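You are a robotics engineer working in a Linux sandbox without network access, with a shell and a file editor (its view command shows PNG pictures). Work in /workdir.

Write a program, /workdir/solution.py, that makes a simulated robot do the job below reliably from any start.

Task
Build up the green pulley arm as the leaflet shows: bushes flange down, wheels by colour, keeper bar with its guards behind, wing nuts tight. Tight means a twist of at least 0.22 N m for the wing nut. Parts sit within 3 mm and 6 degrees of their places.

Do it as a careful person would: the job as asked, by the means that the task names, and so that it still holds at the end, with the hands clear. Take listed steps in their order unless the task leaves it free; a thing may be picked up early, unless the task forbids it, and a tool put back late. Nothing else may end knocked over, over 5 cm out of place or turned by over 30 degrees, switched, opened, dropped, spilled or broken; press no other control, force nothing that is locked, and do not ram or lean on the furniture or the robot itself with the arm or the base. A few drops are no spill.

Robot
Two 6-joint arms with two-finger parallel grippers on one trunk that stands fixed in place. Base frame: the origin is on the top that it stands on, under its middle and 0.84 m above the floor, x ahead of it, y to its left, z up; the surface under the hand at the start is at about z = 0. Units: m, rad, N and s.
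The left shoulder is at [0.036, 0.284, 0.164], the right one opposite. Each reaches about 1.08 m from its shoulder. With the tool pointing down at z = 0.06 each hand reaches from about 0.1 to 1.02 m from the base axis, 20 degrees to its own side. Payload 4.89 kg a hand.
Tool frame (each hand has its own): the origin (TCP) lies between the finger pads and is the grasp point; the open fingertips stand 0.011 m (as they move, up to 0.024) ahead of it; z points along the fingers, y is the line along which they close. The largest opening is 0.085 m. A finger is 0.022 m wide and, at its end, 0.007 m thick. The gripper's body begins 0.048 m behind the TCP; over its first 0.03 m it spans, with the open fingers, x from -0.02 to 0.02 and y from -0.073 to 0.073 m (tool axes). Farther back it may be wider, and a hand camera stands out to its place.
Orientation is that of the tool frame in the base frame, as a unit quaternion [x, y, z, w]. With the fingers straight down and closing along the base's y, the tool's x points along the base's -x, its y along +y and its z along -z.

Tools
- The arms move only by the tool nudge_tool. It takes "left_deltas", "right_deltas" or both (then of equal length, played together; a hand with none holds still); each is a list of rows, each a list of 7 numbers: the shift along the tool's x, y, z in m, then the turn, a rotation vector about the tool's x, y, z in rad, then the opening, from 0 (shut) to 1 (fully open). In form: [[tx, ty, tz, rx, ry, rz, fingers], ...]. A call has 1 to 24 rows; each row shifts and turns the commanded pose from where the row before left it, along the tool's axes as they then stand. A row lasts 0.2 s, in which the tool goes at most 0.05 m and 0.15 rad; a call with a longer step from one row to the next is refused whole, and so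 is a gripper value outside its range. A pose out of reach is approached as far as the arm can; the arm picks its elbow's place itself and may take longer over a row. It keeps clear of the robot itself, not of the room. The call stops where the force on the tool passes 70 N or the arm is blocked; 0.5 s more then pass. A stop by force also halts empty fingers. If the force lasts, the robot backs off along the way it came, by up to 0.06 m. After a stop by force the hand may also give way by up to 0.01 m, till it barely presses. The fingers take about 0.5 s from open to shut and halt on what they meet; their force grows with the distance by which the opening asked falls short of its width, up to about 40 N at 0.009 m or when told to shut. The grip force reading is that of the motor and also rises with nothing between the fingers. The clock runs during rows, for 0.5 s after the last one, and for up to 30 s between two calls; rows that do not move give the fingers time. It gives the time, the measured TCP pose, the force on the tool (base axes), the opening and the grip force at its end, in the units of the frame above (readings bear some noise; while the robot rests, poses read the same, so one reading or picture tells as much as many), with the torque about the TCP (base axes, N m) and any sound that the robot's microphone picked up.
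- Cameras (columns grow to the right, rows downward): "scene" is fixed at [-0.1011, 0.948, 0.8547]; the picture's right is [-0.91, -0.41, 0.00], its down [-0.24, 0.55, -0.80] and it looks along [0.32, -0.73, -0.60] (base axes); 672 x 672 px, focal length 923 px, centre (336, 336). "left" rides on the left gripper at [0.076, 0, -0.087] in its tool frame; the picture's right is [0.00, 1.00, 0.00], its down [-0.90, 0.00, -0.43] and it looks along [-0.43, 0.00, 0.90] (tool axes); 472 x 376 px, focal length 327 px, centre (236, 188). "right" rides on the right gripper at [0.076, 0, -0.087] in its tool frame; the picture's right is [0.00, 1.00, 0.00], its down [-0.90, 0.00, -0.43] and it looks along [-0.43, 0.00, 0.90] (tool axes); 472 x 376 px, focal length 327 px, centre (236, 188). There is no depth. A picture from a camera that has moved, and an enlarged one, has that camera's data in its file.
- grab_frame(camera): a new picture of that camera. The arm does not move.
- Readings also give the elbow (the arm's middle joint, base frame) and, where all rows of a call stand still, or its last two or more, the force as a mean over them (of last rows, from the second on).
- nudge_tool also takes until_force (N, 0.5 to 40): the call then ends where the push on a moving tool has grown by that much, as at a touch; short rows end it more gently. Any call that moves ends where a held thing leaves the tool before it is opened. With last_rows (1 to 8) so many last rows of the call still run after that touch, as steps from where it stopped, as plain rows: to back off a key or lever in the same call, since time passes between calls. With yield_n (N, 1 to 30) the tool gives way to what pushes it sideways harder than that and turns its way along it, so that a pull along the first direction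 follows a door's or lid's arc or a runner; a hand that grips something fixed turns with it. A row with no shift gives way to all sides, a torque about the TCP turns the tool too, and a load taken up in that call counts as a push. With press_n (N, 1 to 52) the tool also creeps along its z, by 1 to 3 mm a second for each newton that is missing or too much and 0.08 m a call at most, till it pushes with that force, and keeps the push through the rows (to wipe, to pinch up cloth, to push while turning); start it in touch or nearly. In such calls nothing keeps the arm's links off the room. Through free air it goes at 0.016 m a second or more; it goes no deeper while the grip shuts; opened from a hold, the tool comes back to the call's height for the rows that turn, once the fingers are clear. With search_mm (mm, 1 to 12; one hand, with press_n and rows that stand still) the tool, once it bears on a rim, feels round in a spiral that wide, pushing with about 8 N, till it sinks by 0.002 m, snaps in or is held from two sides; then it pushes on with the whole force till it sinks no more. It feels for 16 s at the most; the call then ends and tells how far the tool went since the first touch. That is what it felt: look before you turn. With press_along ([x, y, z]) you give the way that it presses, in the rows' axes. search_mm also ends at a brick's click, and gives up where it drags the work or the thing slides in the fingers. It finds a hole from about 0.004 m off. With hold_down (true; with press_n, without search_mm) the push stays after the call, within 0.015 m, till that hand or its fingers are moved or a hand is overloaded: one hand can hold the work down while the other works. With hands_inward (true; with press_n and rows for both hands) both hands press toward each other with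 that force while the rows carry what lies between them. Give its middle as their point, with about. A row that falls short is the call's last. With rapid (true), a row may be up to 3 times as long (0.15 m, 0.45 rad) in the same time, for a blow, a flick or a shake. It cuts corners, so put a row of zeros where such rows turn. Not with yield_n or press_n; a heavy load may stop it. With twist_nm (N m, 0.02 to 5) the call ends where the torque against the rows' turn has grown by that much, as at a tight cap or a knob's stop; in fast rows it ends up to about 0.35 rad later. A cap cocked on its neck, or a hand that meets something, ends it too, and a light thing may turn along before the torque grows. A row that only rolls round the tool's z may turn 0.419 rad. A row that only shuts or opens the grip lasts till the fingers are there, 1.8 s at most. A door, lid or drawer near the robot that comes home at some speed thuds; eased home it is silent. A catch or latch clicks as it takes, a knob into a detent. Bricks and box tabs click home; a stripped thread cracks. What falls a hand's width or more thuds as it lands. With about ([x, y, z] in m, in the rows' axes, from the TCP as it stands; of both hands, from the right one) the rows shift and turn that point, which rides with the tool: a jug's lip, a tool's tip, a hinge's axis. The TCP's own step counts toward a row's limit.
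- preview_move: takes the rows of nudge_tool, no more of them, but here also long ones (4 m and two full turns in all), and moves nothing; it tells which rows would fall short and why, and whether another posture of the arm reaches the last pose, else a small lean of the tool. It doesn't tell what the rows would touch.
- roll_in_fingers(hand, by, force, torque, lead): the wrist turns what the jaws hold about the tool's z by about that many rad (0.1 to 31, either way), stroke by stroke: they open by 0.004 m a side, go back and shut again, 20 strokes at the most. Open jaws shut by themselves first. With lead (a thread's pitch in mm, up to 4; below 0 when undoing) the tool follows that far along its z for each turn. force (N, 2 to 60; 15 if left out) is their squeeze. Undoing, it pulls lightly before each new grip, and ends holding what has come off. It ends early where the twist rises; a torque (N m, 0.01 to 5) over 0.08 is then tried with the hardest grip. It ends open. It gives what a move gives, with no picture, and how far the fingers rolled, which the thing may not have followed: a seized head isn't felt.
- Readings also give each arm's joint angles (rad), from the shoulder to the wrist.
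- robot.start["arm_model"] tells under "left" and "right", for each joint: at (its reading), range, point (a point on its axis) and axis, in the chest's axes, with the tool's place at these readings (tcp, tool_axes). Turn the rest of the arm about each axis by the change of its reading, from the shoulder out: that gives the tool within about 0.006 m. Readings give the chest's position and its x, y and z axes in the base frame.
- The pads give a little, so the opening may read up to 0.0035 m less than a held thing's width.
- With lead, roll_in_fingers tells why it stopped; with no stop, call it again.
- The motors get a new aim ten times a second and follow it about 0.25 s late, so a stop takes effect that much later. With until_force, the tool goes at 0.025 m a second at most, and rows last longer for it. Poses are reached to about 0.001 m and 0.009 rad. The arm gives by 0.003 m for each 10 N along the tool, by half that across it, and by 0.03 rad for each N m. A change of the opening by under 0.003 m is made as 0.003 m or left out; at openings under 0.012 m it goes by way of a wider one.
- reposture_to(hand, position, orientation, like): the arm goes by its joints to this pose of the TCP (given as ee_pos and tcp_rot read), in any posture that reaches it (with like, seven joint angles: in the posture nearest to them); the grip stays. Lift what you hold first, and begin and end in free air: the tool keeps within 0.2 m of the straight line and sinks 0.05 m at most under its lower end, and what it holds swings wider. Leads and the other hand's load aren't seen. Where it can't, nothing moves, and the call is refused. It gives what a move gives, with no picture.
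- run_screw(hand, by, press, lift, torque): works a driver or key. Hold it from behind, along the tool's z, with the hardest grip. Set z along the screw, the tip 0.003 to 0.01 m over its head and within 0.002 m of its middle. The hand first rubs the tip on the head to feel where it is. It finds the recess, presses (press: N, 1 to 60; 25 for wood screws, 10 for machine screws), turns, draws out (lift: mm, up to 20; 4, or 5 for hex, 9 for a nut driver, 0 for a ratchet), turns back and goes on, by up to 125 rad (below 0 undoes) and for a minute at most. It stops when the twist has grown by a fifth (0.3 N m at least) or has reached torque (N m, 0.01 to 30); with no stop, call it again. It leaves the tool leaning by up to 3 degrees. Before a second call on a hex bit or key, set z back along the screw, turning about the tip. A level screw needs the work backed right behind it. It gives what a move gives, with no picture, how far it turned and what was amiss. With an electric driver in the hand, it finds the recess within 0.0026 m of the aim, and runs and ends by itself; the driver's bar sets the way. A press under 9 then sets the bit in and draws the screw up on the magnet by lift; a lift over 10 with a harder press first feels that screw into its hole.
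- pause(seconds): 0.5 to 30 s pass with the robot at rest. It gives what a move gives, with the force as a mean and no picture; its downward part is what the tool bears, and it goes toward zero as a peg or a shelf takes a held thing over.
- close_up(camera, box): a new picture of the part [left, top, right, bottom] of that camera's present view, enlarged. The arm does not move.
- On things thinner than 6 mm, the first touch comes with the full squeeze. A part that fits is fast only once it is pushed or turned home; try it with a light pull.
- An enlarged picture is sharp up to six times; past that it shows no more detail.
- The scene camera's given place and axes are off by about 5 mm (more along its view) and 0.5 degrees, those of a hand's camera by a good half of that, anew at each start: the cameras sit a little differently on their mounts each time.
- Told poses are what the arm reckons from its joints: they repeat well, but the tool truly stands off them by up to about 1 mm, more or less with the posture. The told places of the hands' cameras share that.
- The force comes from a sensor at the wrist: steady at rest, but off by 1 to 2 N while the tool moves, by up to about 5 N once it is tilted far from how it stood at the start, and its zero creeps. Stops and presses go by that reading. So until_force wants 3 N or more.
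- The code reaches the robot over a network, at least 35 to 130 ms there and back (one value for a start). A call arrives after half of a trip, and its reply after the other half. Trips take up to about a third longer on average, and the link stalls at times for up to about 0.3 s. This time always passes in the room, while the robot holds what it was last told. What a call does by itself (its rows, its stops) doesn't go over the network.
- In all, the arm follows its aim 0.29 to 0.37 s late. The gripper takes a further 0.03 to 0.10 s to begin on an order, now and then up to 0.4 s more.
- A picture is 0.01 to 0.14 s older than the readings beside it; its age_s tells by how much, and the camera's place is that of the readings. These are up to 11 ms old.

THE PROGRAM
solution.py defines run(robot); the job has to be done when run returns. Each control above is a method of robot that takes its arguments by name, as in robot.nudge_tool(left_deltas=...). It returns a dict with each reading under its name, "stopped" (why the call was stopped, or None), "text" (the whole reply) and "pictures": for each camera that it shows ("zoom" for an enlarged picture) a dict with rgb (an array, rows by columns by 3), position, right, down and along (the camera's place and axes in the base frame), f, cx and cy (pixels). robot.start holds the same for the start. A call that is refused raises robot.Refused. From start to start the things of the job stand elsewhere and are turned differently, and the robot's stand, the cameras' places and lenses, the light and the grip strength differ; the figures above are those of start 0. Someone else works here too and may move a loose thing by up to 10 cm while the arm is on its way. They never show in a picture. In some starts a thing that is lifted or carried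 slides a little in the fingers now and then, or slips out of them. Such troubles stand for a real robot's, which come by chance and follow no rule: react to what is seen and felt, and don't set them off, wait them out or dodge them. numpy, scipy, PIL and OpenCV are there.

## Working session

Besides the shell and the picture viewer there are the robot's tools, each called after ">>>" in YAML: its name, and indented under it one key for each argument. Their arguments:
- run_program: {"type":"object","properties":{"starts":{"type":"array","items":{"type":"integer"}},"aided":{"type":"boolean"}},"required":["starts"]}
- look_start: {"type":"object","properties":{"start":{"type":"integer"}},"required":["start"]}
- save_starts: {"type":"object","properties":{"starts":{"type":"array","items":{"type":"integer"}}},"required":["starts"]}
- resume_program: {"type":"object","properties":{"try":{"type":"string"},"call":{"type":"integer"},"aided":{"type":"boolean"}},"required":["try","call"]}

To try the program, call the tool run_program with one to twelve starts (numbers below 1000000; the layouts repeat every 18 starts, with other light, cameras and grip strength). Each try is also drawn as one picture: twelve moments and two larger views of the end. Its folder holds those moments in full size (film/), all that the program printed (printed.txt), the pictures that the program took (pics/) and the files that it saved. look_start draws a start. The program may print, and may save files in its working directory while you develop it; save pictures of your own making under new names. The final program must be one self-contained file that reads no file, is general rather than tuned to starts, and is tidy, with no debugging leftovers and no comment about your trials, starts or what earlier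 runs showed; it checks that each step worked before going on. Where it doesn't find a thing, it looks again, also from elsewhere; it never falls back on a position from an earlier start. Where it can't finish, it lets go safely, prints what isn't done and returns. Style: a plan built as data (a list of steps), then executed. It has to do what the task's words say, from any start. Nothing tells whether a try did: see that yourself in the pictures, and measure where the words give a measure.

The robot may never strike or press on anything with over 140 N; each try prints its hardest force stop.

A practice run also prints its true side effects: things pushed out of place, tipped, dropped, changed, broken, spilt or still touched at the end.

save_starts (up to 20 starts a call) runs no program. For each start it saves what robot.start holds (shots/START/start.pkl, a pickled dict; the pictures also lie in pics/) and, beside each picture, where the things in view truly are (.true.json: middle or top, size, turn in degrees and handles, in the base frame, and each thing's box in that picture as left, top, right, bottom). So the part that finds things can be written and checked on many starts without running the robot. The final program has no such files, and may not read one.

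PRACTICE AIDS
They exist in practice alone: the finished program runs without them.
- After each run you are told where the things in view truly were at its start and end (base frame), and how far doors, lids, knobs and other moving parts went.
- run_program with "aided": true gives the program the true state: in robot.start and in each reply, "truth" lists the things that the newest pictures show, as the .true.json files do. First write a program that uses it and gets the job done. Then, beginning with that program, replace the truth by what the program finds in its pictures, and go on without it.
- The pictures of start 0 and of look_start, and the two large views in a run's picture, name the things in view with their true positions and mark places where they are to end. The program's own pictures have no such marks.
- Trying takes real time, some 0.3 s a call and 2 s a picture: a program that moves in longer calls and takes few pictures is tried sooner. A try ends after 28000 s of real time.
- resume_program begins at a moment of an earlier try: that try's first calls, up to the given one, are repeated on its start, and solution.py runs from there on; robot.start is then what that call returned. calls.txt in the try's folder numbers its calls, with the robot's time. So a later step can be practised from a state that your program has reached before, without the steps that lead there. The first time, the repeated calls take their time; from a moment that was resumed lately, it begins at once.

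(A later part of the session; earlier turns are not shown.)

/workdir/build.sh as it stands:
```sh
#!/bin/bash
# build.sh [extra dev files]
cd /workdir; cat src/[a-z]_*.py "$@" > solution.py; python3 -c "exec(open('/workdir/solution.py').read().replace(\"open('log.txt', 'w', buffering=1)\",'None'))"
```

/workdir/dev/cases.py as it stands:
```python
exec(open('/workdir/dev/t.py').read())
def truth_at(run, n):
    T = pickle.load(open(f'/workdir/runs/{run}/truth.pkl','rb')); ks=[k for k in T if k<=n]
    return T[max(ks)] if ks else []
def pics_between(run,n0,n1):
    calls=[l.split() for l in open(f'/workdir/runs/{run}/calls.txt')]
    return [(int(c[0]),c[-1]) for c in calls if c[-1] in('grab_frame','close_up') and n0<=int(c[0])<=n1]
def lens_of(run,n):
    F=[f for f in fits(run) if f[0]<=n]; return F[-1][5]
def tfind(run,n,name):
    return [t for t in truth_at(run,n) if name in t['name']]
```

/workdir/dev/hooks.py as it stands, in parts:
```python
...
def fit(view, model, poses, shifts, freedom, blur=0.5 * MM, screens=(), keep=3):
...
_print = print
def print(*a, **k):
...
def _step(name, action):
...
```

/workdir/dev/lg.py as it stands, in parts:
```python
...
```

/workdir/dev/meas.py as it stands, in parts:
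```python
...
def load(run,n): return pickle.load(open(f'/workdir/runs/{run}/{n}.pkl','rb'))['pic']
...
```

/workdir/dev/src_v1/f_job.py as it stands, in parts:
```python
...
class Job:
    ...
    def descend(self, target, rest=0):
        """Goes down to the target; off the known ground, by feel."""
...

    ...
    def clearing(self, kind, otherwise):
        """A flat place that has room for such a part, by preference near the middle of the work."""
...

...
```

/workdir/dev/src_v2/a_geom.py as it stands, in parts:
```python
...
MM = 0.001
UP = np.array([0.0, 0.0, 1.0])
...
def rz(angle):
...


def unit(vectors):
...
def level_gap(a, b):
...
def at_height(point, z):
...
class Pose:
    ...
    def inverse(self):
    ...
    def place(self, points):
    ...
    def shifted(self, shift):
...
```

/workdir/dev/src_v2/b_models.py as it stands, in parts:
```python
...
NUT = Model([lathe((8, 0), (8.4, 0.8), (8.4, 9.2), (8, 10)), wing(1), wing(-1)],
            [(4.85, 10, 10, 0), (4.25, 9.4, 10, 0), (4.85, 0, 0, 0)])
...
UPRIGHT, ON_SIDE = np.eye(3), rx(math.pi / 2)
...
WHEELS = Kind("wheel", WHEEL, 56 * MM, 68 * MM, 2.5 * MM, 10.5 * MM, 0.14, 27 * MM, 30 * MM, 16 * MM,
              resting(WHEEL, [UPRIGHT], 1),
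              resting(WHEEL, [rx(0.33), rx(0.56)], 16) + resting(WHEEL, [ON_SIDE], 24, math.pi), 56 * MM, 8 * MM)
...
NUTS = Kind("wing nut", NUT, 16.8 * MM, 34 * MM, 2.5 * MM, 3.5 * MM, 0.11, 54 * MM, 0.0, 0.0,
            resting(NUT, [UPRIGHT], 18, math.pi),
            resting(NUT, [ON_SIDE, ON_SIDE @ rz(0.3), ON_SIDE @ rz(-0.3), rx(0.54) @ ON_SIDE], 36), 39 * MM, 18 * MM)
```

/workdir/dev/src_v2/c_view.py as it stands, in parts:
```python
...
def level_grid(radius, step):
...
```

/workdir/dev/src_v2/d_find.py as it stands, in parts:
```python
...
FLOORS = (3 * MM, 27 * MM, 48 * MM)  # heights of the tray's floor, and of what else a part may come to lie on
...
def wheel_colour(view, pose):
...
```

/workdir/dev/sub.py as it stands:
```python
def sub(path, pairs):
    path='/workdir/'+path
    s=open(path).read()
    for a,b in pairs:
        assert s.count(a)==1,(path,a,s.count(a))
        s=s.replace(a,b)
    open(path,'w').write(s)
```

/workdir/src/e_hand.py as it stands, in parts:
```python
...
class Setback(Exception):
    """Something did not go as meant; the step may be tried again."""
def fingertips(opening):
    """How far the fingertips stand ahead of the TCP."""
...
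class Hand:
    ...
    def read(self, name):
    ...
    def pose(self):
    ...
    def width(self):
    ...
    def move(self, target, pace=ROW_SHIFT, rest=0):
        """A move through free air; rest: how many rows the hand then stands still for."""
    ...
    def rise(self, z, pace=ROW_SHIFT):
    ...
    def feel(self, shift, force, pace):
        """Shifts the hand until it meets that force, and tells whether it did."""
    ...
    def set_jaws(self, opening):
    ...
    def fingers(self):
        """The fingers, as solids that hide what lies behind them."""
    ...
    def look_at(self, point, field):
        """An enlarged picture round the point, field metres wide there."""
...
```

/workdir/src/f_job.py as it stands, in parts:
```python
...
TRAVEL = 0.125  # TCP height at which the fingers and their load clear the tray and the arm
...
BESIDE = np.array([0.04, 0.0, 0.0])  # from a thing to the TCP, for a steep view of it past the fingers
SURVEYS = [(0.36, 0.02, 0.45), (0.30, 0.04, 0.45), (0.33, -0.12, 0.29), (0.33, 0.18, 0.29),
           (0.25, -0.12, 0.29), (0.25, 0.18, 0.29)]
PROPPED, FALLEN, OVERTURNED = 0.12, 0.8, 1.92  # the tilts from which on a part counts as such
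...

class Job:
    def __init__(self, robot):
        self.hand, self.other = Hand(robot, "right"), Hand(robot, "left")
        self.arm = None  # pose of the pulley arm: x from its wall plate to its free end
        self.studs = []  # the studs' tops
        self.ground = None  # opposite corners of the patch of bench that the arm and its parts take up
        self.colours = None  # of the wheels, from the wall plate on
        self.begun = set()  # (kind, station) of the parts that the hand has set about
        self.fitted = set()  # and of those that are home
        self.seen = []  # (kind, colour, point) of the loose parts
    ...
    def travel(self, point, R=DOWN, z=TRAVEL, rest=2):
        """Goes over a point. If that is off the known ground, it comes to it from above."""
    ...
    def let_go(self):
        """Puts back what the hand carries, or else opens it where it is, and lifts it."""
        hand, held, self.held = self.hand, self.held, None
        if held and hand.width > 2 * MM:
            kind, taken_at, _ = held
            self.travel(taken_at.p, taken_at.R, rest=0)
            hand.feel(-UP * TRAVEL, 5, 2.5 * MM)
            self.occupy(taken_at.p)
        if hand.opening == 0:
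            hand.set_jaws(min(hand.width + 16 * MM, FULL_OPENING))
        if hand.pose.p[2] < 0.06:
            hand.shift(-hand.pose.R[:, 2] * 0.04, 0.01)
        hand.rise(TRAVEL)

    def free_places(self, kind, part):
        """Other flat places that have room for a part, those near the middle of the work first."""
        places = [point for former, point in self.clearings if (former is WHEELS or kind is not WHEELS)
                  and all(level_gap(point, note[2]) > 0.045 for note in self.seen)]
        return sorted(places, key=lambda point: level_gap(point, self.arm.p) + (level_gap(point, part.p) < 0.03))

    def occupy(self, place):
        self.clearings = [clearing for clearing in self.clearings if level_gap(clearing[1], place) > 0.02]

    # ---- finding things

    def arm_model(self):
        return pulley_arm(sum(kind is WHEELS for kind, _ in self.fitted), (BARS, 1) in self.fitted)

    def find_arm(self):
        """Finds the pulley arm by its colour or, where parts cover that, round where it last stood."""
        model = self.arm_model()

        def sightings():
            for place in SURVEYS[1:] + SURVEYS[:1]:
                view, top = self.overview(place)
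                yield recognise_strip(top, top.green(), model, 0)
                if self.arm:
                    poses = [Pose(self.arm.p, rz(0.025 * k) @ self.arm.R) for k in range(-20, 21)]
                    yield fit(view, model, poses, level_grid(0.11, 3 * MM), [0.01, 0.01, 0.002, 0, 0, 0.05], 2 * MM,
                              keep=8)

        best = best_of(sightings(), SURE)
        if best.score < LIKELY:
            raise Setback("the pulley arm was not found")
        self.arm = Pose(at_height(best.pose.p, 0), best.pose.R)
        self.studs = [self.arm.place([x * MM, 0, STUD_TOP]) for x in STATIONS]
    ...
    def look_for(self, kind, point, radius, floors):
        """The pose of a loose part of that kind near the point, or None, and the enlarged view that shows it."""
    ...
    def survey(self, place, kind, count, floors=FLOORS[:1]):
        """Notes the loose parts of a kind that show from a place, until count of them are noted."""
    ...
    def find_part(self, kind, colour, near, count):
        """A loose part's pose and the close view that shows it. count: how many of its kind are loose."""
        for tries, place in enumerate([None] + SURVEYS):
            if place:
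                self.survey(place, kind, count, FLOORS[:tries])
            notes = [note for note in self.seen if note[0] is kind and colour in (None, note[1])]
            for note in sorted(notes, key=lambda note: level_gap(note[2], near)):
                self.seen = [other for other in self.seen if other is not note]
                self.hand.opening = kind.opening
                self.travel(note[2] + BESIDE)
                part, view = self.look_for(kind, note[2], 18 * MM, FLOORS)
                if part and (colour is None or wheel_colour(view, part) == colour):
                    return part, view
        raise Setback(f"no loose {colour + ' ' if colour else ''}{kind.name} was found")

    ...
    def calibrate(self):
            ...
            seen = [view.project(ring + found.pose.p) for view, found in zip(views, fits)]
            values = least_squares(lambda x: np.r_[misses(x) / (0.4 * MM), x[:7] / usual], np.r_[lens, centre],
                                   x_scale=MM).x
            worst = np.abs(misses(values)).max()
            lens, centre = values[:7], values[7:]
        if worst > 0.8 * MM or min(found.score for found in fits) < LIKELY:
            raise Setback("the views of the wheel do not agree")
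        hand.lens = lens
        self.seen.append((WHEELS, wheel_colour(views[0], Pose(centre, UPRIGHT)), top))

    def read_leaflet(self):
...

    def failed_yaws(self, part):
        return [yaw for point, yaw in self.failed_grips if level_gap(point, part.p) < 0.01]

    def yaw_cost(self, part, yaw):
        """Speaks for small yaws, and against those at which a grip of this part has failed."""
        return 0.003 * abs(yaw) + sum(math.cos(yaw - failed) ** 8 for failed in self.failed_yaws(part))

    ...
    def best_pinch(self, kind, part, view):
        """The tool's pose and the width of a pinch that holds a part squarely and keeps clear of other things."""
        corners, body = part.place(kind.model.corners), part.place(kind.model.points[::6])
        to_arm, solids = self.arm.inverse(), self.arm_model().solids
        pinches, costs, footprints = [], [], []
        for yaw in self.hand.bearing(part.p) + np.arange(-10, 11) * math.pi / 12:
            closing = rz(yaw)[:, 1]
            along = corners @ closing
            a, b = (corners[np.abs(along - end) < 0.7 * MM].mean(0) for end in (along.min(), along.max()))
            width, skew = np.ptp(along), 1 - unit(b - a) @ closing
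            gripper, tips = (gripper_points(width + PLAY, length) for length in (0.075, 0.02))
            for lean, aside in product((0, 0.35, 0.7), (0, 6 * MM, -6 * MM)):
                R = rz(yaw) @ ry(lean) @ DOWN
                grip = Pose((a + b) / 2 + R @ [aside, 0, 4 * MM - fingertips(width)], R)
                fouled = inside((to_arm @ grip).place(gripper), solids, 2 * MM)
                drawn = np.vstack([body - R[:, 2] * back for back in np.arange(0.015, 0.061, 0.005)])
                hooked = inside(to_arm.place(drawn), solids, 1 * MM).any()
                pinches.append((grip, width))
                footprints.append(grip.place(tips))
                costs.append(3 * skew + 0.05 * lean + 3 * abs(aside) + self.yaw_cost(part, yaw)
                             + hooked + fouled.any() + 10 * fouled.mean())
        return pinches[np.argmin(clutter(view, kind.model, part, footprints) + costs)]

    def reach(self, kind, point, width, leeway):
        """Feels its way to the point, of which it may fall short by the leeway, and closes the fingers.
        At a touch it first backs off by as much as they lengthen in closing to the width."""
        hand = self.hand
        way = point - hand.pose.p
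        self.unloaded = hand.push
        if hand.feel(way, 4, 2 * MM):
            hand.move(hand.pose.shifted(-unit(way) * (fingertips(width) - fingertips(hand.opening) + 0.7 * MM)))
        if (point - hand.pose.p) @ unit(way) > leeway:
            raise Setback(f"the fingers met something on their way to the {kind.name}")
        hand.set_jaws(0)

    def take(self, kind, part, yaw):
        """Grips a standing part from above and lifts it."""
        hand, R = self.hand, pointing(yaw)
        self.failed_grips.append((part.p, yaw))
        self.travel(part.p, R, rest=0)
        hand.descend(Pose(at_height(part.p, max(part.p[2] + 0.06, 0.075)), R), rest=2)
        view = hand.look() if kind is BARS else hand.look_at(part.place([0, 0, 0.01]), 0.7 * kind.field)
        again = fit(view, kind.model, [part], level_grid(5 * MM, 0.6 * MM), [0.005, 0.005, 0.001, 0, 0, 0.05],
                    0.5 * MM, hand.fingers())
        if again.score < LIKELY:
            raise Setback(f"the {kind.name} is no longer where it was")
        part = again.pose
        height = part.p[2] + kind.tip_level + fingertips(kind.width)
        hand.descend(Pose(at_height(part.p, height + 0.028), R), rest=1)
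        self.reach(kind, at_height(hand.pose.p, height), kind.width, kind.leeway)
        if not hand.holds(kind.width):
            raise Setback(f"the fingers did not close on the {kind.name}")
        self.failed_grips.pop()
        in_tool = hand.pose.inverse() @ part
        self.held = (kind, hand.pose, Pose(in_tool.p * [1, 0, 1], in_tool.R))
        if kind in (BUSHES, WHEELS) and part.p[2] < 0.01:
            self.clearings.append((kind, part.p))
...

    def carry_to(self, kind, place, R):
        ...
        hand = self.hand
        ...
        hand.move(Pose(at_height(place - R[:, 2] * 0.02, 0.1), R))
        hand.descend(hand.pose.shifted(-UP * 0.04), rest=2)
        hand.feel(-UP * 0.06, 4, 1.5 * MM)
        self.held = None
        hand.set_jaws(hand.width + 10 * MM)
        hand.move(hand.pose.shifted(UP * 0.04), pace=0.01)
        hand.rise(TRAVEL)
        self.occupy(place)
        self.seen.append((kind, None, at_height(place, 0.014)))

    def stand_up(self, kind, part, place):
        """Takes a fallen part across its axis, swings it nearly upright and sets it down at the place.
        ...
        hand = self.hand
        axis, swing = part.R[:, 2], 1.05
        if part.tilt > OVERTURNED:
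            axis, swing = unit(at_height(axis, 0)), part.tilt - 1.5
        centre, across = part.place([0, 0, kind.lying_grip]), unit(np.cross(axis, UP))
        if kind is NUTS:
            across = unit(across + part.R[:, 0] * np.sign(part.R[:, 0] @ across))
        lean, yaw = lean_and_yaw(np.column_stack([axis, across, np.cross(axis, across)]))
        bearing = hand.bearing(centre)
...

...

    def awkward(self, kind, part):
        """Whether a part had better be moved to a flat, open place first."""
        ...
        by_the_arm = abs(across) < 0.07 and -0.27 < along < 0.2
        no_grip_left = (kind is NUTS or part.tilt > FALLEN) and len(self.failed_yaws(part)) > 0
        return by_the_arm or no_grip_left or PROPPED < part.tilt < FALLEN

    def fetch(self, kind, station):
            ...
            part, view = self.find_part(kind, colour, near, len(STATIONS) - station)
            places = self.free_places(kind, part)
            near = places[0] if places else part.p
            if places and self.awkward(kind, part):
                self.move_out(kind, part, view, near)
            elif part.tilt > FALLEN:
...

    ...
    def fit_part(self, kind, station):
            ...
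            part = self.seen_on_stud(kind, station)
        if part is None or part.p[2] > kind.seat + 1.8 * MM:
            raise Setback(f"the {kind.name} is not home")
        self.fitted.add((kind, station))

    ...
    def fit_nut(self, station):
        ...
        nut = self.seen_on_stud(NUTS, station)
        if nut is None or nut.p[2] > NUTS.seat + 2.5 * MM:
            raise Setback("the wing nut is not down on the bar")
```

View /workdir/runs/024_start91/film.png

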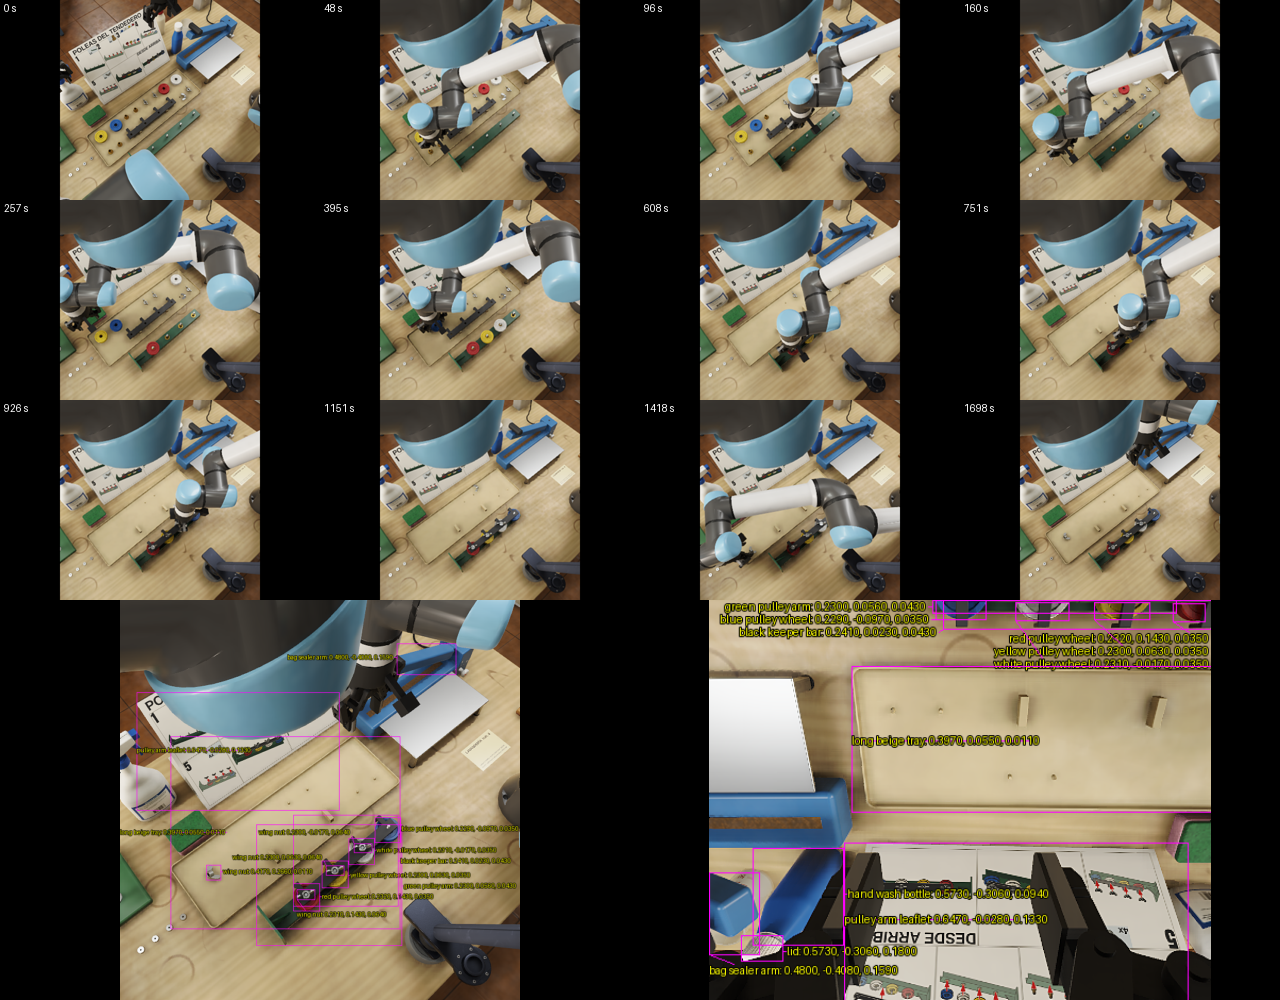

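```bash
cd /workdir && python3 - <<'EOF'
exec(open('/workdir/dev/cases.py').read())
for run in sorted(glob.glob('runs/02[0134]_*')):
    try: T=pickle.load(open(run+'/truth.pkl','rb'))
    except: continue
    s=[]
    for n in sorted(T):
        for t in T[n]:
            if 'leaflet' in t['name'] and (not s or s[-1][1]!=t['centre'][:2]): s.append((n,t['centre'][:2]))
    st=int(run.split('start')[1])
    if len(s)>1 or st%18 in(1,2): print(run[5:],st%18,s)
EOF
python3 dev/lg.py 024_91 '^(?!.*FIT)' 1 45 | cut -c1-150; head -c 1500 runs/024_start91/calls.txt | head -5; grep -l leaflet shots/1/*.json shots/1/*/*.json 2>/dev/null
```

```text
021_start56 2 [(6, [0.606, -0.025])]
023_start56 2 [(6, [0.606, -0.025])]
023_start73 1 [(96, [0.647, -0.028])]
024_start91 1 [(64, [0.647, -0.028])]
024_start92 2 [(6, [0.606, -0.025])]
-- 024_91
 6.3 #3 move/rise p [536.5 -163.9 420.] ln [0. -0.] yw 0.0 j 0.24 F [0.0 -0.2 -0.1] Tz 0.01 w 85.3 
 6.3 #3 == STEP find the pulley arm
 8.8 #4 move/travel p [300. 39.6 449.7] ln [-0.2 12.6] yw -0.0 j 0.74 F [-0.1 0.7 -0.1] Tz 0.01 w 85.3 
 8.8 #5 == STEP read the wheels' order from the leaflet
 11.6 #6 move/read_leaflet p [364.1 -75.5 340.2] ln [0.2 -31.7] yw 0.0 j 0.66 F [0.6 -0.5 0.4] Tz 0.04 w 85.3 
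 11.6 #9 COLOURS ('red' 'yellow' 'white' 'blue')
 11.6 #9 == STEP find the wheels
 14.3 #10 move/travel p [359.5 19.9 449.5] ln [0.2 12.7] yw 0.1 j 0.64 F [-0.8 0.7 -0.8] Tz 0.03 w 85.3 
 14.3 #15 == STEP calibrate the camera
 17.7 #16 move/travel p [472.7 201. 124.2] ln [-0.2 -0.1] yw -0.0 j 0.81 F [-0.2 -0.1 0.1] Tz 0.0 w 68.0 
 19.3 #18 move/calibrate p [462.3 250.6 153.5] ln [0. 0.2] yw 0.0 j 0.86 F [-0.1 -0.1 -0.5] Tz -0.01 w 85.3 
 22.8 #20 move/calibrate p [432.8 200.6 91.9] ln [-0. -0.2] yw 85.8 j -0.65 F [0.0 0.0 -0.4] Tz 0.01 w 85.3 
 26.6 #22 move/calibrate p [452.3 200.1 89.6] ln [0.1 17.1] yw -0.1 j 0.73 F [-0.7 0.5 -0.3] Tz 0.04 w 85.3 
 30.3 #24 move/calibrate p [432.5 199.9 92.9] ln [-0. 0.2] yw -85.9 j 2.34 F [-0.3 0.5 -0.1] Tz 0.02 w 85.3 
 34.0 #26 move/calibrate p [401.7 201. 85.3] ln [0.2 -25.8] yw 0.2 j 0.95 F [0.6 -0.8 0.0] Tz 0.06 w 85.3 
 36.0 #28 move/calibrate p [431.9 160.1 213.4] ln [-0.2 0.] yw -0.1 j 0.81 F [-0.5 0.3 -0.6] Tz 0.01 w 85.3 
 36.0 #29 LENS [1.5 -4. 1.1 -3.7 -3.7 3.8 2.1]
 36.0 #29 == STEP measure the pulley arm
 39.0 #30 move/travel p [299.5 40.1 449.1] ln [0. 12.5] yw -0.2 j 0.75 F [-0.6 1.2 -0.3] Tz 0.03 w 85.3 
 39.0 #31 == STEP fit the bush on stud 1
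 41.1 #32 move/travel p [359.3 20.4 450.] ln [-0. 12.5] yw 0.2 j 0.64 F [-0.9 0.3 -0.1] Tz 0.01 w 85.3 
 44.6 #38 move/travel p [389.2 241.4 125.] ln [0.1 0.1] yw 0.0 j 0.93 F [-0.5 -0.6 0.0] Tz 0.02 w 30.0 
 44.6 #39 YAW 0
 45.6 #40 move/travel p [348. 239.8 125.6] ln [0.2 -0.1] yw 0.0 j 0.97 F [-0.2 0.5 -0.2] Tz 0.0 w 30.0 
 48.5 #41 feel/descend {uf6} p [348.3 240.2 74.3] ln [0.1 0.1] yw 0.0 j 0.97 F [-0.3 0.1 -0.5] Tz 0.01 w 30.0 
 49.7 #42 move/descend p [348.1 240.4 75.3] ln [-0.2 -0.2] yw -0.0 j 0.97 F [-0.1 -0.5 -0.2] Tz 0.01 w 30.0 
 51.1 #44 feel/descend {uf6} p [348. 240.2 63.2] ln [-0.2 -0.2] yw -0.0 j 0.97 F [0.0 -0.7 -0.1] Tz 0.01 w 30.0 
 52.2 #45 move/descend p [346.7 239.9 63.2] ln [0.2 0.1] yw -0.0 j 0.97 F [0.0 -0.5 0.2] Tz 0.02 w 30.0 
1 1.9 s nudge_tool
2 5.2 s nudge_tool
3 6.3 s nudge_tool
4 8.8 s nudge_tool
5 8.8 s grab_frame
```

```bash
cd /workdir && cat > /tmp/p.py <<'EOF'
exec(open('/workdir/dev/sub.py').read())
sub('src/f_job.py',[
# notes and places
('''            self.occupy(taken_at.p)
''','''            self.note(kind, taken_at.p)
'''),
('''    def free_places(self, kind, part):
        """Other flat places that have room for a part, those near the middle of the work first."""
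        places = [point for former, point in self.clearings if (former is WHEELS or kind is not WHEELS)
                  and all(level_gap(point, note[2]) > 0.045 for note in self.seen)]
        return sorted(places, key=lambda point: level_gap(point, self.arm.p) + (level_gap(point, part.p) < 0.03))

    def occupy(self, place):
        self.clearings = [clearing for clearing in self.clearings if level_gap(clearing[1], place) > 0.02]

    # ---- finding things
''','''    # ---- finding things

    def note(self, kind, point, colour=None):
        self.forget(point)
        self.seen.append((kind, colour, at_height(point, max(point[2], 0.014))))

    def forget(self, point):
        self.seen = [note for note in self.seen if level_gap(note[2], point) > 0.02]

    def free_place(self, kind):
        """The flat place nearest to the middle of the work that has room for a part, or None."""
        places = [point for former, point in self.clearings if (former is WHEELS or kind is not WHEELS)
                  and all(level_gap(point, note[2]) > 0.045 for note in self.seen)]
        return min(places, key=lambda point: level_gap(point, self.arm.p), default=None)
'''),
('''            notes = [note for note in self.seen if note[0] is kind and colour in (None, note[1])]
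            for note in sorted(notes, key=lambda note: level_gap(note[2], near)):
                self.seen = [other for other in self.seen if other is not note]
                self.hand.opening = kind.opening
                self.travel(note[2] + BESIDE)
                part, view = self.look_for(kind, note[2], 18 * MM, FLOORS)
                if part and (colour is None or wheel_colour(view, part) == colour):
                    return part, view
''','''            points = [point for sort, tint, point in self.seen if sort is kind and colour in (None, tint)]
            for point in sorted(points, key=lambda point: level_gap(point, near) + len(self.failed_yaws(point))):
                self.hand.opening = kind.opening
                self.travel(point + BESIDE)
                self.forget(point)
                part, view = self.look_for(kind, point, 18 * MM, FLOORS)
                if part and (colour is None or wheel_colour(view, part) == colour):
                    self.note(kind, part.place([0, 0, 0.01]), colour)
                    return part, view
'''),
('''        self.seen.append((WHEELS, wheel_colour(views[0], Pose(centre, UPRIGHT)), top))
''','''        self.note(WHEELS, top, wheel_colour(views[0], Pose(centre, UPRIGHT)))
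'''),
('''    def failed_yaws(self, part):
        return [yaw for point, yaw in self.failed_grips if level_gap(point, part.p) < 0.01]
''','''    def failed_yaws(self, place):
        return [yaw for point, yaw in self.failed_grips if level_gap(point, place) < 15 * MM]
'''),
('''for failed in self.failed_yaws(part))''','''for failed in self.failed_yaws(part.p))'''),
('''        self.failed_grips.pop()
        in_tool = hand.pose.inverse() @ part
        self.held = (kind, hand.pose, Pose(in_tool.p * [1, 0, 1], in_tool.R))
''','''        in_tool = hand.pose.inverse() @ part
        self.now_holds(kind, hand.pose, Pose(in_tool.p * [1, 0, 1], in_tool.R))
'''),
('''    def take(self, kind, part, yaw):
''','''    def now_holds(self, kind, taken_at, in_tool=None):
        self.forget(self.failed_grips.pop()[0])
        self.held = (kind, taken_at, in_tool)

    def take(self, kind, part, yaw):
'''),
('''        self.failed_grips.pop()
        self.held = (kind, taken_at, None)
''','''        self.now_holds(kind, taken_at)
'''),
('''        hand.descend(hand.pose.shifted(-UP * 0.04), rest=2)
        hand.feel(-UP * 0.06, 4, 1.5 * MM)
''','''        hand.descend(hand.pose.shifted(-UP * 0.04), rest=2)
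        if hand.width < 2 * MM:
            raise Setback(f"the {kind.name} is no longer in the fingers")
        hand.feel(-UP * 0.06, 4, 1.5 * MM)
'''),
('''        self.occupy(place)
        self.seen.append((kind, None, at_height(place, 0.014)))
''','''        self.note(kind, place)
'''),
# reach
('''    def reach(self, kind, point, width, leeway):
        """Feels its way to the point, of which it may fall short by the leeway, and closes the fingers.
        At a touch it first backs off by as much as they lengthen in closing to the width."""
''','''    def reach(self, kind, point, width, leeway):
        """Feels its way to the point, of which it may fall short by the leeway, and closes the fingers.
        At a touch it first backs off if they lengthen much in closing to the width."""
'''),
('''        if hand.feel(way, 4, 2 * MM):
            hand.move(hand.pose.shifted(-unit(way) * (fingertips(width) - fingertips(hand.opening) + 0.7 * MM)))
''','''        lengthening = fingertips(width) - fingertips(hand.opening)
        if hand.feel(way, 4, 2 * MM) and lengthening > 1.2 * MM:
            hand.move(hand.pose.shifted(-unit(way) * lengthening))
'''),
# stand up
('''        axis, swing = part.R[:, 2], 1.05
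        if part.tilt > OVERTURNED:
            axis, swing = unit(at_height(axis, 0)), part.tilt - 1.5
        centre, across = part.place([0, 0, kind.lying_grip]), unit(np.cross(axis, UP))
        if kind is NUTS:
            across = unit(across + part.R[:, 0] * np.sign(part.R[:, 0] @ across))
''','''        axis, swing = part.R[:, 2], part.tilt - 1.5 if part.tilt > OVERTURNED else 1.05
        centre, across = part.place([0, 0, kind.lying_grip]), unit(np.cross(axis, UP))
        if kind is NUTS:
            wings = part.R[:, 0] * np.sign(part.R[:, 0] @ across)
            axis, across = np.cross(UP, across), unit((1 - SHARE[0]) * across + SHARE[0] * wings)
'''),
('''class Job:
''','''SHARE = [0.5]
class Job:
'''),
# pinch, awkward, fetch
('''        to_arm, solids = self.arm.inverse(), self.arm_model().solids
''','''        if part.tilt < PROPPED:
            corners = corners[corners[:, 2] > corners[:, 2].max() - 8 * MM]
        to_arm, solids = self.arm.inverse(), self.arm_model().solids
'''),
('''        no_grip_left = (kind is NUTS or part.tilt > FALLEN) and len(self.failed_yaws(part)) > 0
        return by_the_arm or no_grip_left or PROPPED < part.tilt < FALLEN
''','''        return by_the_arm or bool(self.failed_yaws(part.p)) or PROPPED < part.tilt < FALLEN
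'''),
('''    def awkward(self, kind, part):''','''    def awkward(self, part):'''),
('''            places = self.free_places(kind, part)
            near = places[0] if places else part.p
            if places and self.awkward(kind, part):
''','''            place = self.free_place(kind)
            near = part.p if place is None else place
            if place is not None and self.awkward(part):
'''),
# thresholds
('''        if part is None or part.p[2] > kind.seat + 1.8 * MM:
            raise''','''        if part is None or part.p[2] > kind.seat + 2.8 * MM:
            raise'''),
('''nut.p[2] > NUTS.seat + 2.5 * MM''','''nut.p[2] > NUTS.seat + 4 * MM'''),
])
EOF
python3 /tmp/p.py; grep -n "occupy\|self.seen\|free_places" src/f_job.py
```

```text
25:        self.seen = []  # (kind, colour, point) of the loose parts
81:        self.seen.append((kind, colour, at_height(point, max(point[2], 0.014))))
84:        self.seen = [note for note in self.seen if level_gap(note[2], point) > 0.02]
89:                  and all(level_gap(point, note[2]) > 0.045 for note in self.seen)]
139:        self.seen = [note for note in self.seen if note[0] is not kind] + found
146:            points = [point for sort, tint, point in self.seen if sort is kind and colour in (None, tint)]
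228:            wheels.update({colour: point for _, colour, point in self.seen})
523:        part = self.seen_on_stud(kind, station) if (kind, station) in self.begun else None
533:            part = self.seen_on_stud(kind, station)
536:            part = self.seen_on_stud(kind, station)
597:        nut = self.seen_on_stud(NUTS, station)
```

```bash
cd /workdir && cat > dev/x6.py <<'EOF'

# ---- experiment: security of the wing-tip grip
_res = []
def _carry(self, kind, place, R):
    hand = self.hand; at = hand.pose; w0 = hand.width; z0 = at.p[2]; f0 = hand.push
    self.failed_grips.pop()
    hand.feel(-at.R[:, 2] * 0.06, 4, 3 * MM)
    w1 = hand.width
    hand.rise(TRAVEL)
    hand.move(hand.pose.shifted([0, 0.03, 0]), rest=20); hand.move(hand.pose.shifted([0, -0.03, 0]), rest=20)
    w2 = hand.width; rel = None
    if w2 > 0.03:
        exp = at.inverse() @ _S['part']; tool = hand.pose
        v = hand.look_at((tool @ exp).place([0, 0, 0.01]), 0.07)
        f = fit(v, NUT, [tool @ exp @ Pose(np.zeros(3), rz(r)) for r in np.arange(-5, 6) * 0.08], level_grid(3 * MM, 0.6 * MM) @ tool.R.T, [0.004] * 3 + [0.1] * 3, 0.4 * MM, hand.fingers(), keep=5)
        q = tool.inverse() @ f.pose
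        tips = q.place([[0.0194, 0, 0.015], [-0.0194, 0, 0.015]])
        rel = (round(f.score, 2), ((fingertips(w2) - tips[:, 2]) * 1000).round(1), (tips[:, 0] * 1000).round(1))
        hand.move(at.shifted(UP * 0.012)); hand.feel(-UP * 0.016, 4, 1.5 * MM)
    hand.set_jaws(0.05); hand.move(hand.pose.shifted(UP * 0.04), pace=0.01); hand.rise(TRAVEL)
    _print(f'share {SHARE[0]} lean {np.degrees(at.tilt) - 180:.1f} z {z0*1000:.1f} F {f0} w {w0*1000:.1f} {w1*1000:.1f} {w2*1000:.1f} depth', rel)
Job.carry_to = _carry
def _exp(job):
    hand = job.hand; job.survey(SURVEYS[0], NUTS, 4); part = None
    for note in list(job.seen):
        if note[0] is NUTS:
            p, _ = job.find_part(NUTS, None, note[2], 4)
            if p.tilt > FALLEN: part = p
    for k in range(12):
        SHARE[0] = (0.5, 0.7, 0.9)[k % 3]
        job.failed_grips = []
        part, _ = job.find_part(NUTS, None, part.p, 4); _S['part'] = part
        if part.tilt > OVERTURNED: _print('overturned')
        try: job.stand_up(NUTS, part, part.p)
        except Setback as e: _print('share', SHARE[0], e, hand.width, hand.pose.p[2]); job.let_go()
PLAN = PLAN[:6] + [('exp', _step('exp', _exp), ())]
ATTEMPTS = 2
EOF
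./build.sh dev/hooks.py dev/x6.py
```

```text
(no output)
```

>>> run_program:
  starts: [91,97]
  aided: true

```text
start 91: the program ran to its end; ended at 503 s after 259 calls; force stops 0; side effects: none; picture: runs/025_start91/film.png
truly, at the start (base frame, m): green pulley arm middle [0.232, 0.055, 0.043], turned -90.0 degrees; brass bush middle [0.348, 0.29, 0.015], turned -90.0 degrees; red pulley wheel middle [0.43, -0.091, 0.012], turned -90.0 degrees; brass bush middle [0.348, 0.24, 0.015], turned -90.0 degrees; yellow pulley wheel middle [0.43, 0.283, 0.012], turned -90.0 degrees; brass bush middle [0.433, 0.14, 0.015], turned -90.0 degrees; white pulley wheel middle [0.43, -0.173, 0.012], turned -90.0 degrees; brass bush middle [0.433, 0.085, 0.015], turned -90.0 degrees; blue pulley wheel middle [0.43, 0.201, 0.012], turned -90.0 degrees; black keeper bar middle [0.356, 0.055, 0.018], turned -90.0 degrees; wing nut middle [0.433, 0.025, 0.015], turned 180.0 degrees; wing nut middle [0.433, -0.033, 0.015], turned 180.0 degrees; wing nut middle [0.334, -0.136, 0.013], turned 148.0 degrees; wing nut middle [0.348, -0.181, 0.015], turned 180.0 degrees; spray bottle trigger middle [0.65, 0.233, 0.225], turned to -0.0 degrees (shut 0.0, open 20.0); lid middle [0.573, -0.306, 0.18], turned 92.0 degrees
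truly, at the end (base frame, m): green pulley arm middle [0.232, 0.055, 0.043], turned -90.0 degrees; brass bush middle [0.348, 0.294, 0.015], turned -91.0 degrees; red pulley wheel middle [0.424, -0.088, 0.012], turned -91.0 degrees; brass bush middle [0.347, 0.244, 0.015], turned -91.0 degrees; yellow pulley wheel middle [0.43, 0.286, 0.012], turned -91.0 degrees; brass bush middle [0.431, 0.142, 0.015], turned -91.0 degrees; white pulley wheel middle [0.424, -0.171, 0.012], turned -91.0 degrees; brass bush middle [0.429, 0.088, 0.015], turned -91.0 degrees; blue pulley wheel middle [0.429, 0.203, 0.012], turned -91.0 degrees; black keeper bar middle [0.352, 0.059, 0.018], turned -91.0 degrees; wing nut middle [0.428, 0.028, 0.015], turned 179.0 degrees; wing nut middle [0.427, -0.03, 0.015], turned 179.0 degrees; wing nut middle [0.315, -0.153, 0.015], turned -157.0 degrees; wing nut middle [0.342, -0.179, 0.015], turned 178.0 degrees; hand wash bottle middle [0.573, -0.306, 0.094], turned 92.0 degrees; long beige tray middle [0.385, 0.058, 0.011], turned -91.0 degrees
truly, parts that move: spray bottle trigger turns from 0 (shut) to 20 (open) degrees: -0 at the start, -0 to -0 on the way, -0 at the end; bag sealer arm turns from 0 (shut) to 24 (open) degrees: -0 at the start, -0 to -0 on the way, -0 at the end
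share 0.5 lean -0.3 z 27.1 F 4.2 w 38.0 38.0 38.0 depth (0.72, array([12.6,  0.3]), array([-3.4, -3.6]))
share 0.7 lean -14.1 z 31.6 F 0.5 w 39.3 39.3 39.3 depth (0.75, array([ 2.9, -0.9]), array([-3. , -3.3]))
share 0.9 lean -18.3 z 33.3 F -0.1 w 38.9 38.9 38.9 depth (0.72, array([-1.7, -1.3]), array([-3.7, -2.9]))
share 0.5 lean -10.0 z 30.5 F 0.1 w 38.9 38.9 38.9 depth (0.76, array([ 5.6, -0.2]), array([-3.5, -3.7]))
share 0.7 lean -13.8 z 31.8 F 0.1 w 39.3 39.3 39.3 depth (0.76, array([ 2.1, -1.5]), array([-3. , -3.1]))
share 0.9 lean -18.2 z 33.4 F -0.2 w 38.9 38.9 38.9 depth (0.73, array([-1.1, -1.3]), array([-3.7, -3.6]))
share 0.5 lean -9.9 z 30.7 F -0.6 w 38.9 38.9 38.9 depth (0.74, array([ 4.9, -0.5]), array([-2.7, -2.2]))
share 0.7 the fingers did not close on the fallen wing nut 0.0168 0.0314
share 0.9 the fingers did not close on the fallen wing nut 0.0168 0.0324
share 0.5 the fingers did not close on the fallen wing nut 0.0168 0.0313
share 0.7 the fingers did not close on the fallen wing nut 0.0168 0.0321
share 0.9 the fingers did not close on the fallen wing nut 0.0168 0.0328
[503s #259] The pulley arm is built up.
time 503.2 cpu 49

start 97: the program ran to its end; ended at 734 s after 315 calls; force stops 0; side effects: none; picture: runs/025_start97/film.png
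truly, at the start (base frame, m): green pulley arm middle [0.232, 0.005, 0.043], turned -90.0 degrees; brass bush middle [0.348, 0.24, 0.015], turned -90.0 degrees; red pulley wheel middle [0.43, -0.141, 0.012], turned -90.0 degrees; brass bush middle [0.348, 0.19, 0.015], turned -90.0 degrees; yellow pulley wheel middle [0.43, 0.233, 0.012], turned -90.0 degrees; brass bush middle [0.433, 0.09, 0.015], turned -90.0 degrees; white pulley wheel middle [0.43, -0.223, 0.012], turned -90.0 degrees; brass bush middle [0.433, 0.035, 0.015], turned -90.0 degrees; blue pulley wheel middle [0.43, 0.151, 0.012], turned -90.0 degrees; black keeper bar middle [0.356, 0.005, 0.018], turned -90.0 degrees; wing nut middle [0.433, -0.025, 0.015], turned 180.0 degrees; wing nut middle [0.433, -0.083, 0.015], turned 180.0 degrees; wing nut middle [0.349, -0.186, 0.012], turned 85.0 degrees; wing nut middle [0.348, -0.231, 0.015], turned 180.0 degrees; spray bottle trigger middle [0.65, 0.183, 0.225], turned to -0.0 degrees (shut 0.0, open 20.0); hand wash bottle middle [0.617, -0.343, 0.094], turned 110.0 degrees
truly, at the end (base frame, m): green pulley arm middle [0.232, 0.005, 0.043], turned -90.0 degrees; red pulley wheel middle [0.429, -0.158, 0.012], turned -90.0 degrees; yellow pulley wheel middle [0.427, 0.216, 0.012], turned -90.0 degrees; brass bush middle [0.431, 0.072, 0.015], turned -89.0 degrees; white pulley wheel middle [0.43, -0.24, 0.012], turned -90.0 degrees; brass bush middle [0.431, 0.017, 0.015], turned -90.0 degrees; blue pulley wheel middle [0.428, 0.134, 0.012], turned -90.0 degrees; black keeper bar middle [0.355, -0.01, 0.018], turned -90.0 degrees; wing nut middle [0.431, -0.046, 0.015], turned -180.0 degrees; wing nut middle [0.432, -0.104, 0.015], turned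 -180.0 degrees; wing nut middle [0.353, -0.211, 0.012], turned 84.0 degrees; wing nut middle [0.347, -0.256, 0.015], turned 180.0 degrees; long beige tray middle [0.386, -0.018, 0.011], turned -90.0 degrees; bag sealer arm middle [0.48, -0.458, 0.159], turned to -0.0 degrees (shut 0.0, open 24.0); pulley arm leaflet middle [0.605, -0.078, 0.133], turned -90.0 degrees; bag sealer middle [0.415, -0.485, 0.05], turned -90.0 degrees
truly, parts that move: spray bottle trigger turns from 0 (shut) to 20 (open) degrees: -0 at the start, -0 to -0 on the way, -0 at the end; bag sealer arm turns from 0 (shut) to 24 (open) degrees: -0 at the start, -0 to -0 on the way, -0 at the end
share 0.5 lean -9.2 z 30.1 F -0.4 w 38.9 38.9 38.9 depth (0.77, array([ 6.6, -0.9]), array([-2.9, -4.8]))
share 0.7 lean -13.4 z 31.5 F -0.7 w 39.2 39.2 39.2 depth (0.77, array([ 3. , -1.4]), array([-3.4, -3.9]))
share 0.9 lean -16.6 z 32.8 F 0.1 w 38.9 38.9 38.9 depth (0.75, array([-0.6, -2.3]), array([-4.5, -5.1]))
share 0.5 lean -8.7 z 30.0 F -0.3 w 38.9 38.9 38.9 depth (0.77, array([ 6.5, -0.5]), array([-3.1, -4.6]))
share 0.7 lean -12.9 z 31.5 F -0.6 w 39.2 39.2 39.2 depth (0.78, array([ 3.3, -1.6]), array([-2.9, -4.2]))
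share 0.9 lean -17.0 z 32.8 F -0.7 w 38.9 38.9 38.9 depth (0.76, array([ 0.1, -1.9]), array([-3.1, -4.1]))
share 0.5 lean -9.4 z 30.2 F -0.2 w 39.2 39.2 39.2 depth (0.78, array([ 5.5, -0.9]), array([-3.2, -4.6]))
share 0.7 lean -12.9 z 31.5 F -0.1 w 39.2 39.2 39.2 depth (0.79, array([ 3.3, -1.5]), array([-3.3, -4.7]))
share 0.9 lean -17.0 z 32.8 F -1.2 w 38.9 38.9 38.9 depth (0.77, array([-0.6, -2.1]), array([-4.3, -4.6]))
share 0.5 lean -9.0 z 29.9 F -0.5 w 38.9 38.9 38.9 depth (0.79, array([ 6. , -0.8]), array([-3.5, -4.8]))
share 0.7 lean -12.3 z 31.2 F -0.4 w 39.2 39.2 39.2 depth (0.45, array([ 5.8, -0.2]), array([-1.8, -4.6]))
share 0.9 lean -16.9 z 32.8 F -0.8 w 38.9 38.9 38.9 depth (0.77, array([-0.5, -2.3]), array([-4.2, -4.8]))
[734s #315] The pulley arm is built up.
time 733.8 cpu 80
```

```bash
cd /workdir && sed -i 's/SHARE\[0\] = (0.5, 0.7, 0.9)\[k % 3\]/SHARE[0] = (0, 0.25)[k % 2]/; s/for k in range(12)/for k in range(8)/' dev/x6.py && ./build.sh dev/hooks.py dev/x6.py
```

```text
(no output)
```

>>> run_program:
  starts: [94,97]
  aided: true

```text
start 94: the program ran to its end; ended at 460 s after 213 calls; force stops 0; side effects: none; picture: runs/026_start94/film.png
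truly, at the start (base frame, m): green pulley arm middle [0.232, 0.055, 0.043], turned -90.0 degrees; brass bush middle [0.348, 0.29, 0.015], turned -90.0 degrees; red pulley wheel middle [0.43, -0.091, 0.012], turned -90.0 degrees; brass bush middle [0.348, 0.24, 0.015], turned -90.0 degrees; yellow pulley wheel middle [0.43, 0.283, 0.012], turned -90.0 degrees; brass bush middle [0.433, 0.14, 0.015], turned -90.0 degrees; white pulley wheel middle [0.43, -0.173, 0.012], turned -90.0 degrees; brass bush middle [0.433, 0.085, 0.015], turned -90.0 degrees; blue pulley wheel middle [0.43, 0.201, 0.012], turned -90.0 degrees; black keeper bar middle [0.356, 0.055, 0.018], turned -90.0 degrees; wing nut middle [0.433, 0.025, 0.015], turned 180.0 degrees; wing nut middle [0.433, -0.033, 0.015], turned 180.0 degrees; wing nut middle [0.348, -0.123, 0.015], turned 180.0 degrees; wing nut middle [0.331, -0.167, 0.012], turned 126.0 degrees; spray bottle trigger middle [0.65, 0.233, 0.225], turned to -0.0 degrees (shut 0.0, open 20.0); lid middle [0.628, -0.301, 0.18], turned 105.0 degrees
truly, at the end (base frame, m): green pulley arm middle [0.232, 0.055, 0.043], turned -90.0 degrees; brass bush middle [0.348, 0.292, 0.015], turned -90.0 degrees; red pulley wheel middle [0.432, -0.088, 0.012], turned -90.0 degrees; brass bush middle [0.349, 0.242, 0.015], turned -90.0 degrees; yellow pulley wheel middle [0.43, 0.286, 0.012], turned -89.0 degrees; brass bush middle [0.435, 0.143, 0.015], turned -89.0 degrees; white pulley wheel middle [0.43, -0.17, 0.012], turned -90.0 degrees; brass bush middle [0.435, 0.088, 0.015], turned -89.0 degrees; blue pulley wheel middle [0.431, 0.204, 0.012], turned -89.0 degrees; black keeper bar middle [0.359, 0.058, 0.018], turned -89.0 degrees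; wing nut middle [0.436, 0.028, 0.015], turned -179.0 degrees; wing nut middle [0.437, -0.03, 0.015], turned -179.0 degrees; wing nut middle [0.353, -0.122, 0.015], turned 180.0 degrees; wing nut middle [0.347, -0.161, 0.011], turned 167.0 degrees; long beige tray middle [0.391, 0.057, 0.011], turned -89.0 degrees; pulley arm leaflet middle [0.605, -0.028, 0.133], turned -90.0 degrees
truly, parts that move: spray bottle trigger turns from 0 (shut) to 20 (open) degrees: -0 at the start, -0 to -0 on the way, -0 at the end; bag sealer arm turns from 0 (shut) to 24 (open) degrees: -0 at the start, -0 to -0 on the way, -0 at the end
share 0 the fingers did not close on the fallen wing nut 0.0195 0.0374
overturned
share 0.25 lean -0.1 z 26.6 F 3.6 w 38.7 38.7 38.7 depth (0.76, array([4.1, 1. ]), array([-3.1, -5. ]))
overturned
share 0 lean -0.2 z 26.7 F 2.5 w 38.7 38.7 38.7 depth (0.75, array([1.9, 3.5]), array([-4.8, -3.1]))
overturned
share 0.25 lean -0.2 z 26.8 F 2.0 w 38.7 38.7 38.7 depth (0.72, array([0.8, 4.6]), array([-3.6, -2.4]))
overturned
share 0 lean -0.0 z 26.7 F 2.6 w 38.7 38.7 38.7 depth (0.76, array([2.2, 2.1]), array([-4.3, -5.2]))
overturned
share 0.25 lean -0.2 z 26.3 F 3.2 w 38.7 38.7 38.7 depth (0.76, array([2.7, 1.3]), array([-4. , -4.5]))
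overturned
share 0 lean -0.0 z 26.6 F 2.3 w 38.7 38.7 38.7 depth (0.69, array([1.5, 2. ]), array([-4.9, -4.6]))
overturned
share 0.25 lean 0.0 z 26.5 F 2.0 w 38.7 38.7 38.7 depth (0.76, array([1.4, 3.5]), array([-4.3, -3.8]))
[460s #213] The pulley arm is built up.
time 459.7 cpu 69

start 97: the program ran to its end; ended at 542 s after 223 calls; force stops 0; side effects: none; picture: runs/026_start97/film.png
truly, at the start (base frame, m): green pulley arm middle [0.232, 0.005, 0.043], turned -90.0 degrees; brass bush middle [0.348, 0.24, 0.015], turned -90.0 degrees; red pulley wheel middle [0.43, -0.141, 0.012], turned -90.0 degrees; brass bush middle [0.348, 0.19, 0.015], turned -90.0 degrees; yellow pulley wheel middle [0.43, 0.233, 0.012], turned -90.0 degrees; brass bush middle [0.433, 0.09, 0.015], turned -90.0 degrees; white pulley wheel middle [0.43, -0.223, 0.012], turned -90.0 degrees; brass bush middle [0.433, 0.035, 0.015], turned -90.0 degrees; blue pulley wheel middle [0.43, 0.151, 0.012], turned -90.0 degrees; black keeper bar middle [0.356, 0.005, 0.018], turned -90.0 degrees; wing nut middle [0.433, -0.025, 0.015], turned 180.0 degrees; wing nut middle [0.433, -0.083, 0.015], turned 180.0 degrees; wing nut middle [0.349, -0.186, 0.012], turned 85.0 degrees; wing nut middle [0.348, -0.231, 0.015], turned 180.0 degrees; spray bottle trigger middle [0.65, 0.183, 0.225], turned to -0.0 degrees (shut 0.0, open 20.0); hand wash bottle middle [0.617, -0.343, 0.094], turned 110.0 degrees
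truly, at the end (base frame, m): green pulley arm middle [0.232, 0.005, 0.043], turned -90.0 degrees; red pulley wheel middle [0.432, -0.136, 0.012], turned -90.0 degrees; yellow pulley wheel middle [0.431, 0.237, 0.012], turned -90.0 degrees; brass bush middle [0.435, 0.096, 0.015], turned -90.0 degrees; white pulley wheel middle [0.433, -0.218, 0.012], turned -90.0 degrees; brass bush middle [0.435, 0.041, 0.015], turned -90.0 degrees; blue pulley wheel middle [0.431, 0.155, 0.012], turned -90.0 degrees; black keeper bar middle [0.327, -0.026, 0.011], turned -90.0 degrees; wing nut middle [0.432, -0.033, 0.015], turned 180.0 degrees; wing nut middle [0.432, -0.091, 0.015], turned 180.0 degrees; wing nut middle [0.346, -0.198, 0.012], turned 72.0 degrees; wing nut middle [0.348, -0.242, 0.015], turned -170.0 degrees; long beige tray middle [0.387, -0.005, 0.011], turned -90.0 degrees; pulley arm leaflet middle [0.605, -0.078, 0.133], turned -90.0 degrees; bag sealer arm middle [0.48, -0.458, 0.159], turned to -0.0 degrees (shut 0.0, open 24.0); bag sealer middle [0.415, -0.485, 0.05], turned -90.0 degrees
truly, parts that move: spray bottle trigger turns from 0 (shut) to 20 (open) degrees: -0 at the start, -0 to -0 on the way, -0 at the end; bag sealer arm turns from 0 (shut) to 24 (open) degrees: -0 at the start, -0 to -0 on the way, -0 at the end
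share 0 lean -0.2 z 26.9 F 2.9 w 38.2 38.2 38.2 depth (0.74, array([13.1,  0. ]), array([-2.9, -4. ]))
share 0.25 lean -4.4 z 28.2 F 2.7 w 38.5 38.5 38.9 depth (0.77, array([10.1, -0.4]), array([-2.8, -5.9]))
share 0 lean -0.1 z 26.8 F 3.0 w 38.2 38.2 38.2 depth (0.78, array([12.8, -0.2]), array([-2.5, -4.6]))
share 0.25 lean -4.4 z 28.4 F 2.8 w 38.5 38.5 38.5 depth (0.75, array([10.5, -0.1]), array([-3. , -5.5]))
share 0 lean -0.3 z 26.7 F 3.1 w 38.2 38.2 38.2 depth (0.75, array([13.,  0.]), array([-2.8, -4.7]))
share 0.25 lean -4.9 z 28.7 F 2.8 w 38.5 38.5 38.5 depth (0.75, array([ 9.6, -0.3]), array([-3.1, -5.1]))
share 0 lean -0.0 z 26.6 F 3.6 w 38.2 38.2 38.2 depth (0.77, array([13.3,  0.2]), array([-2.5, -3.6]))
share 0.25 lean -4.0 z 28.4 F 1.8 w 38.5 38.5 38.5 depth (0.28, array([ 5.4, -3. ]), array([-4.9, -8.3]))
[542s #223] The pulley arm is built up.
time 542.3 cpu 96
```

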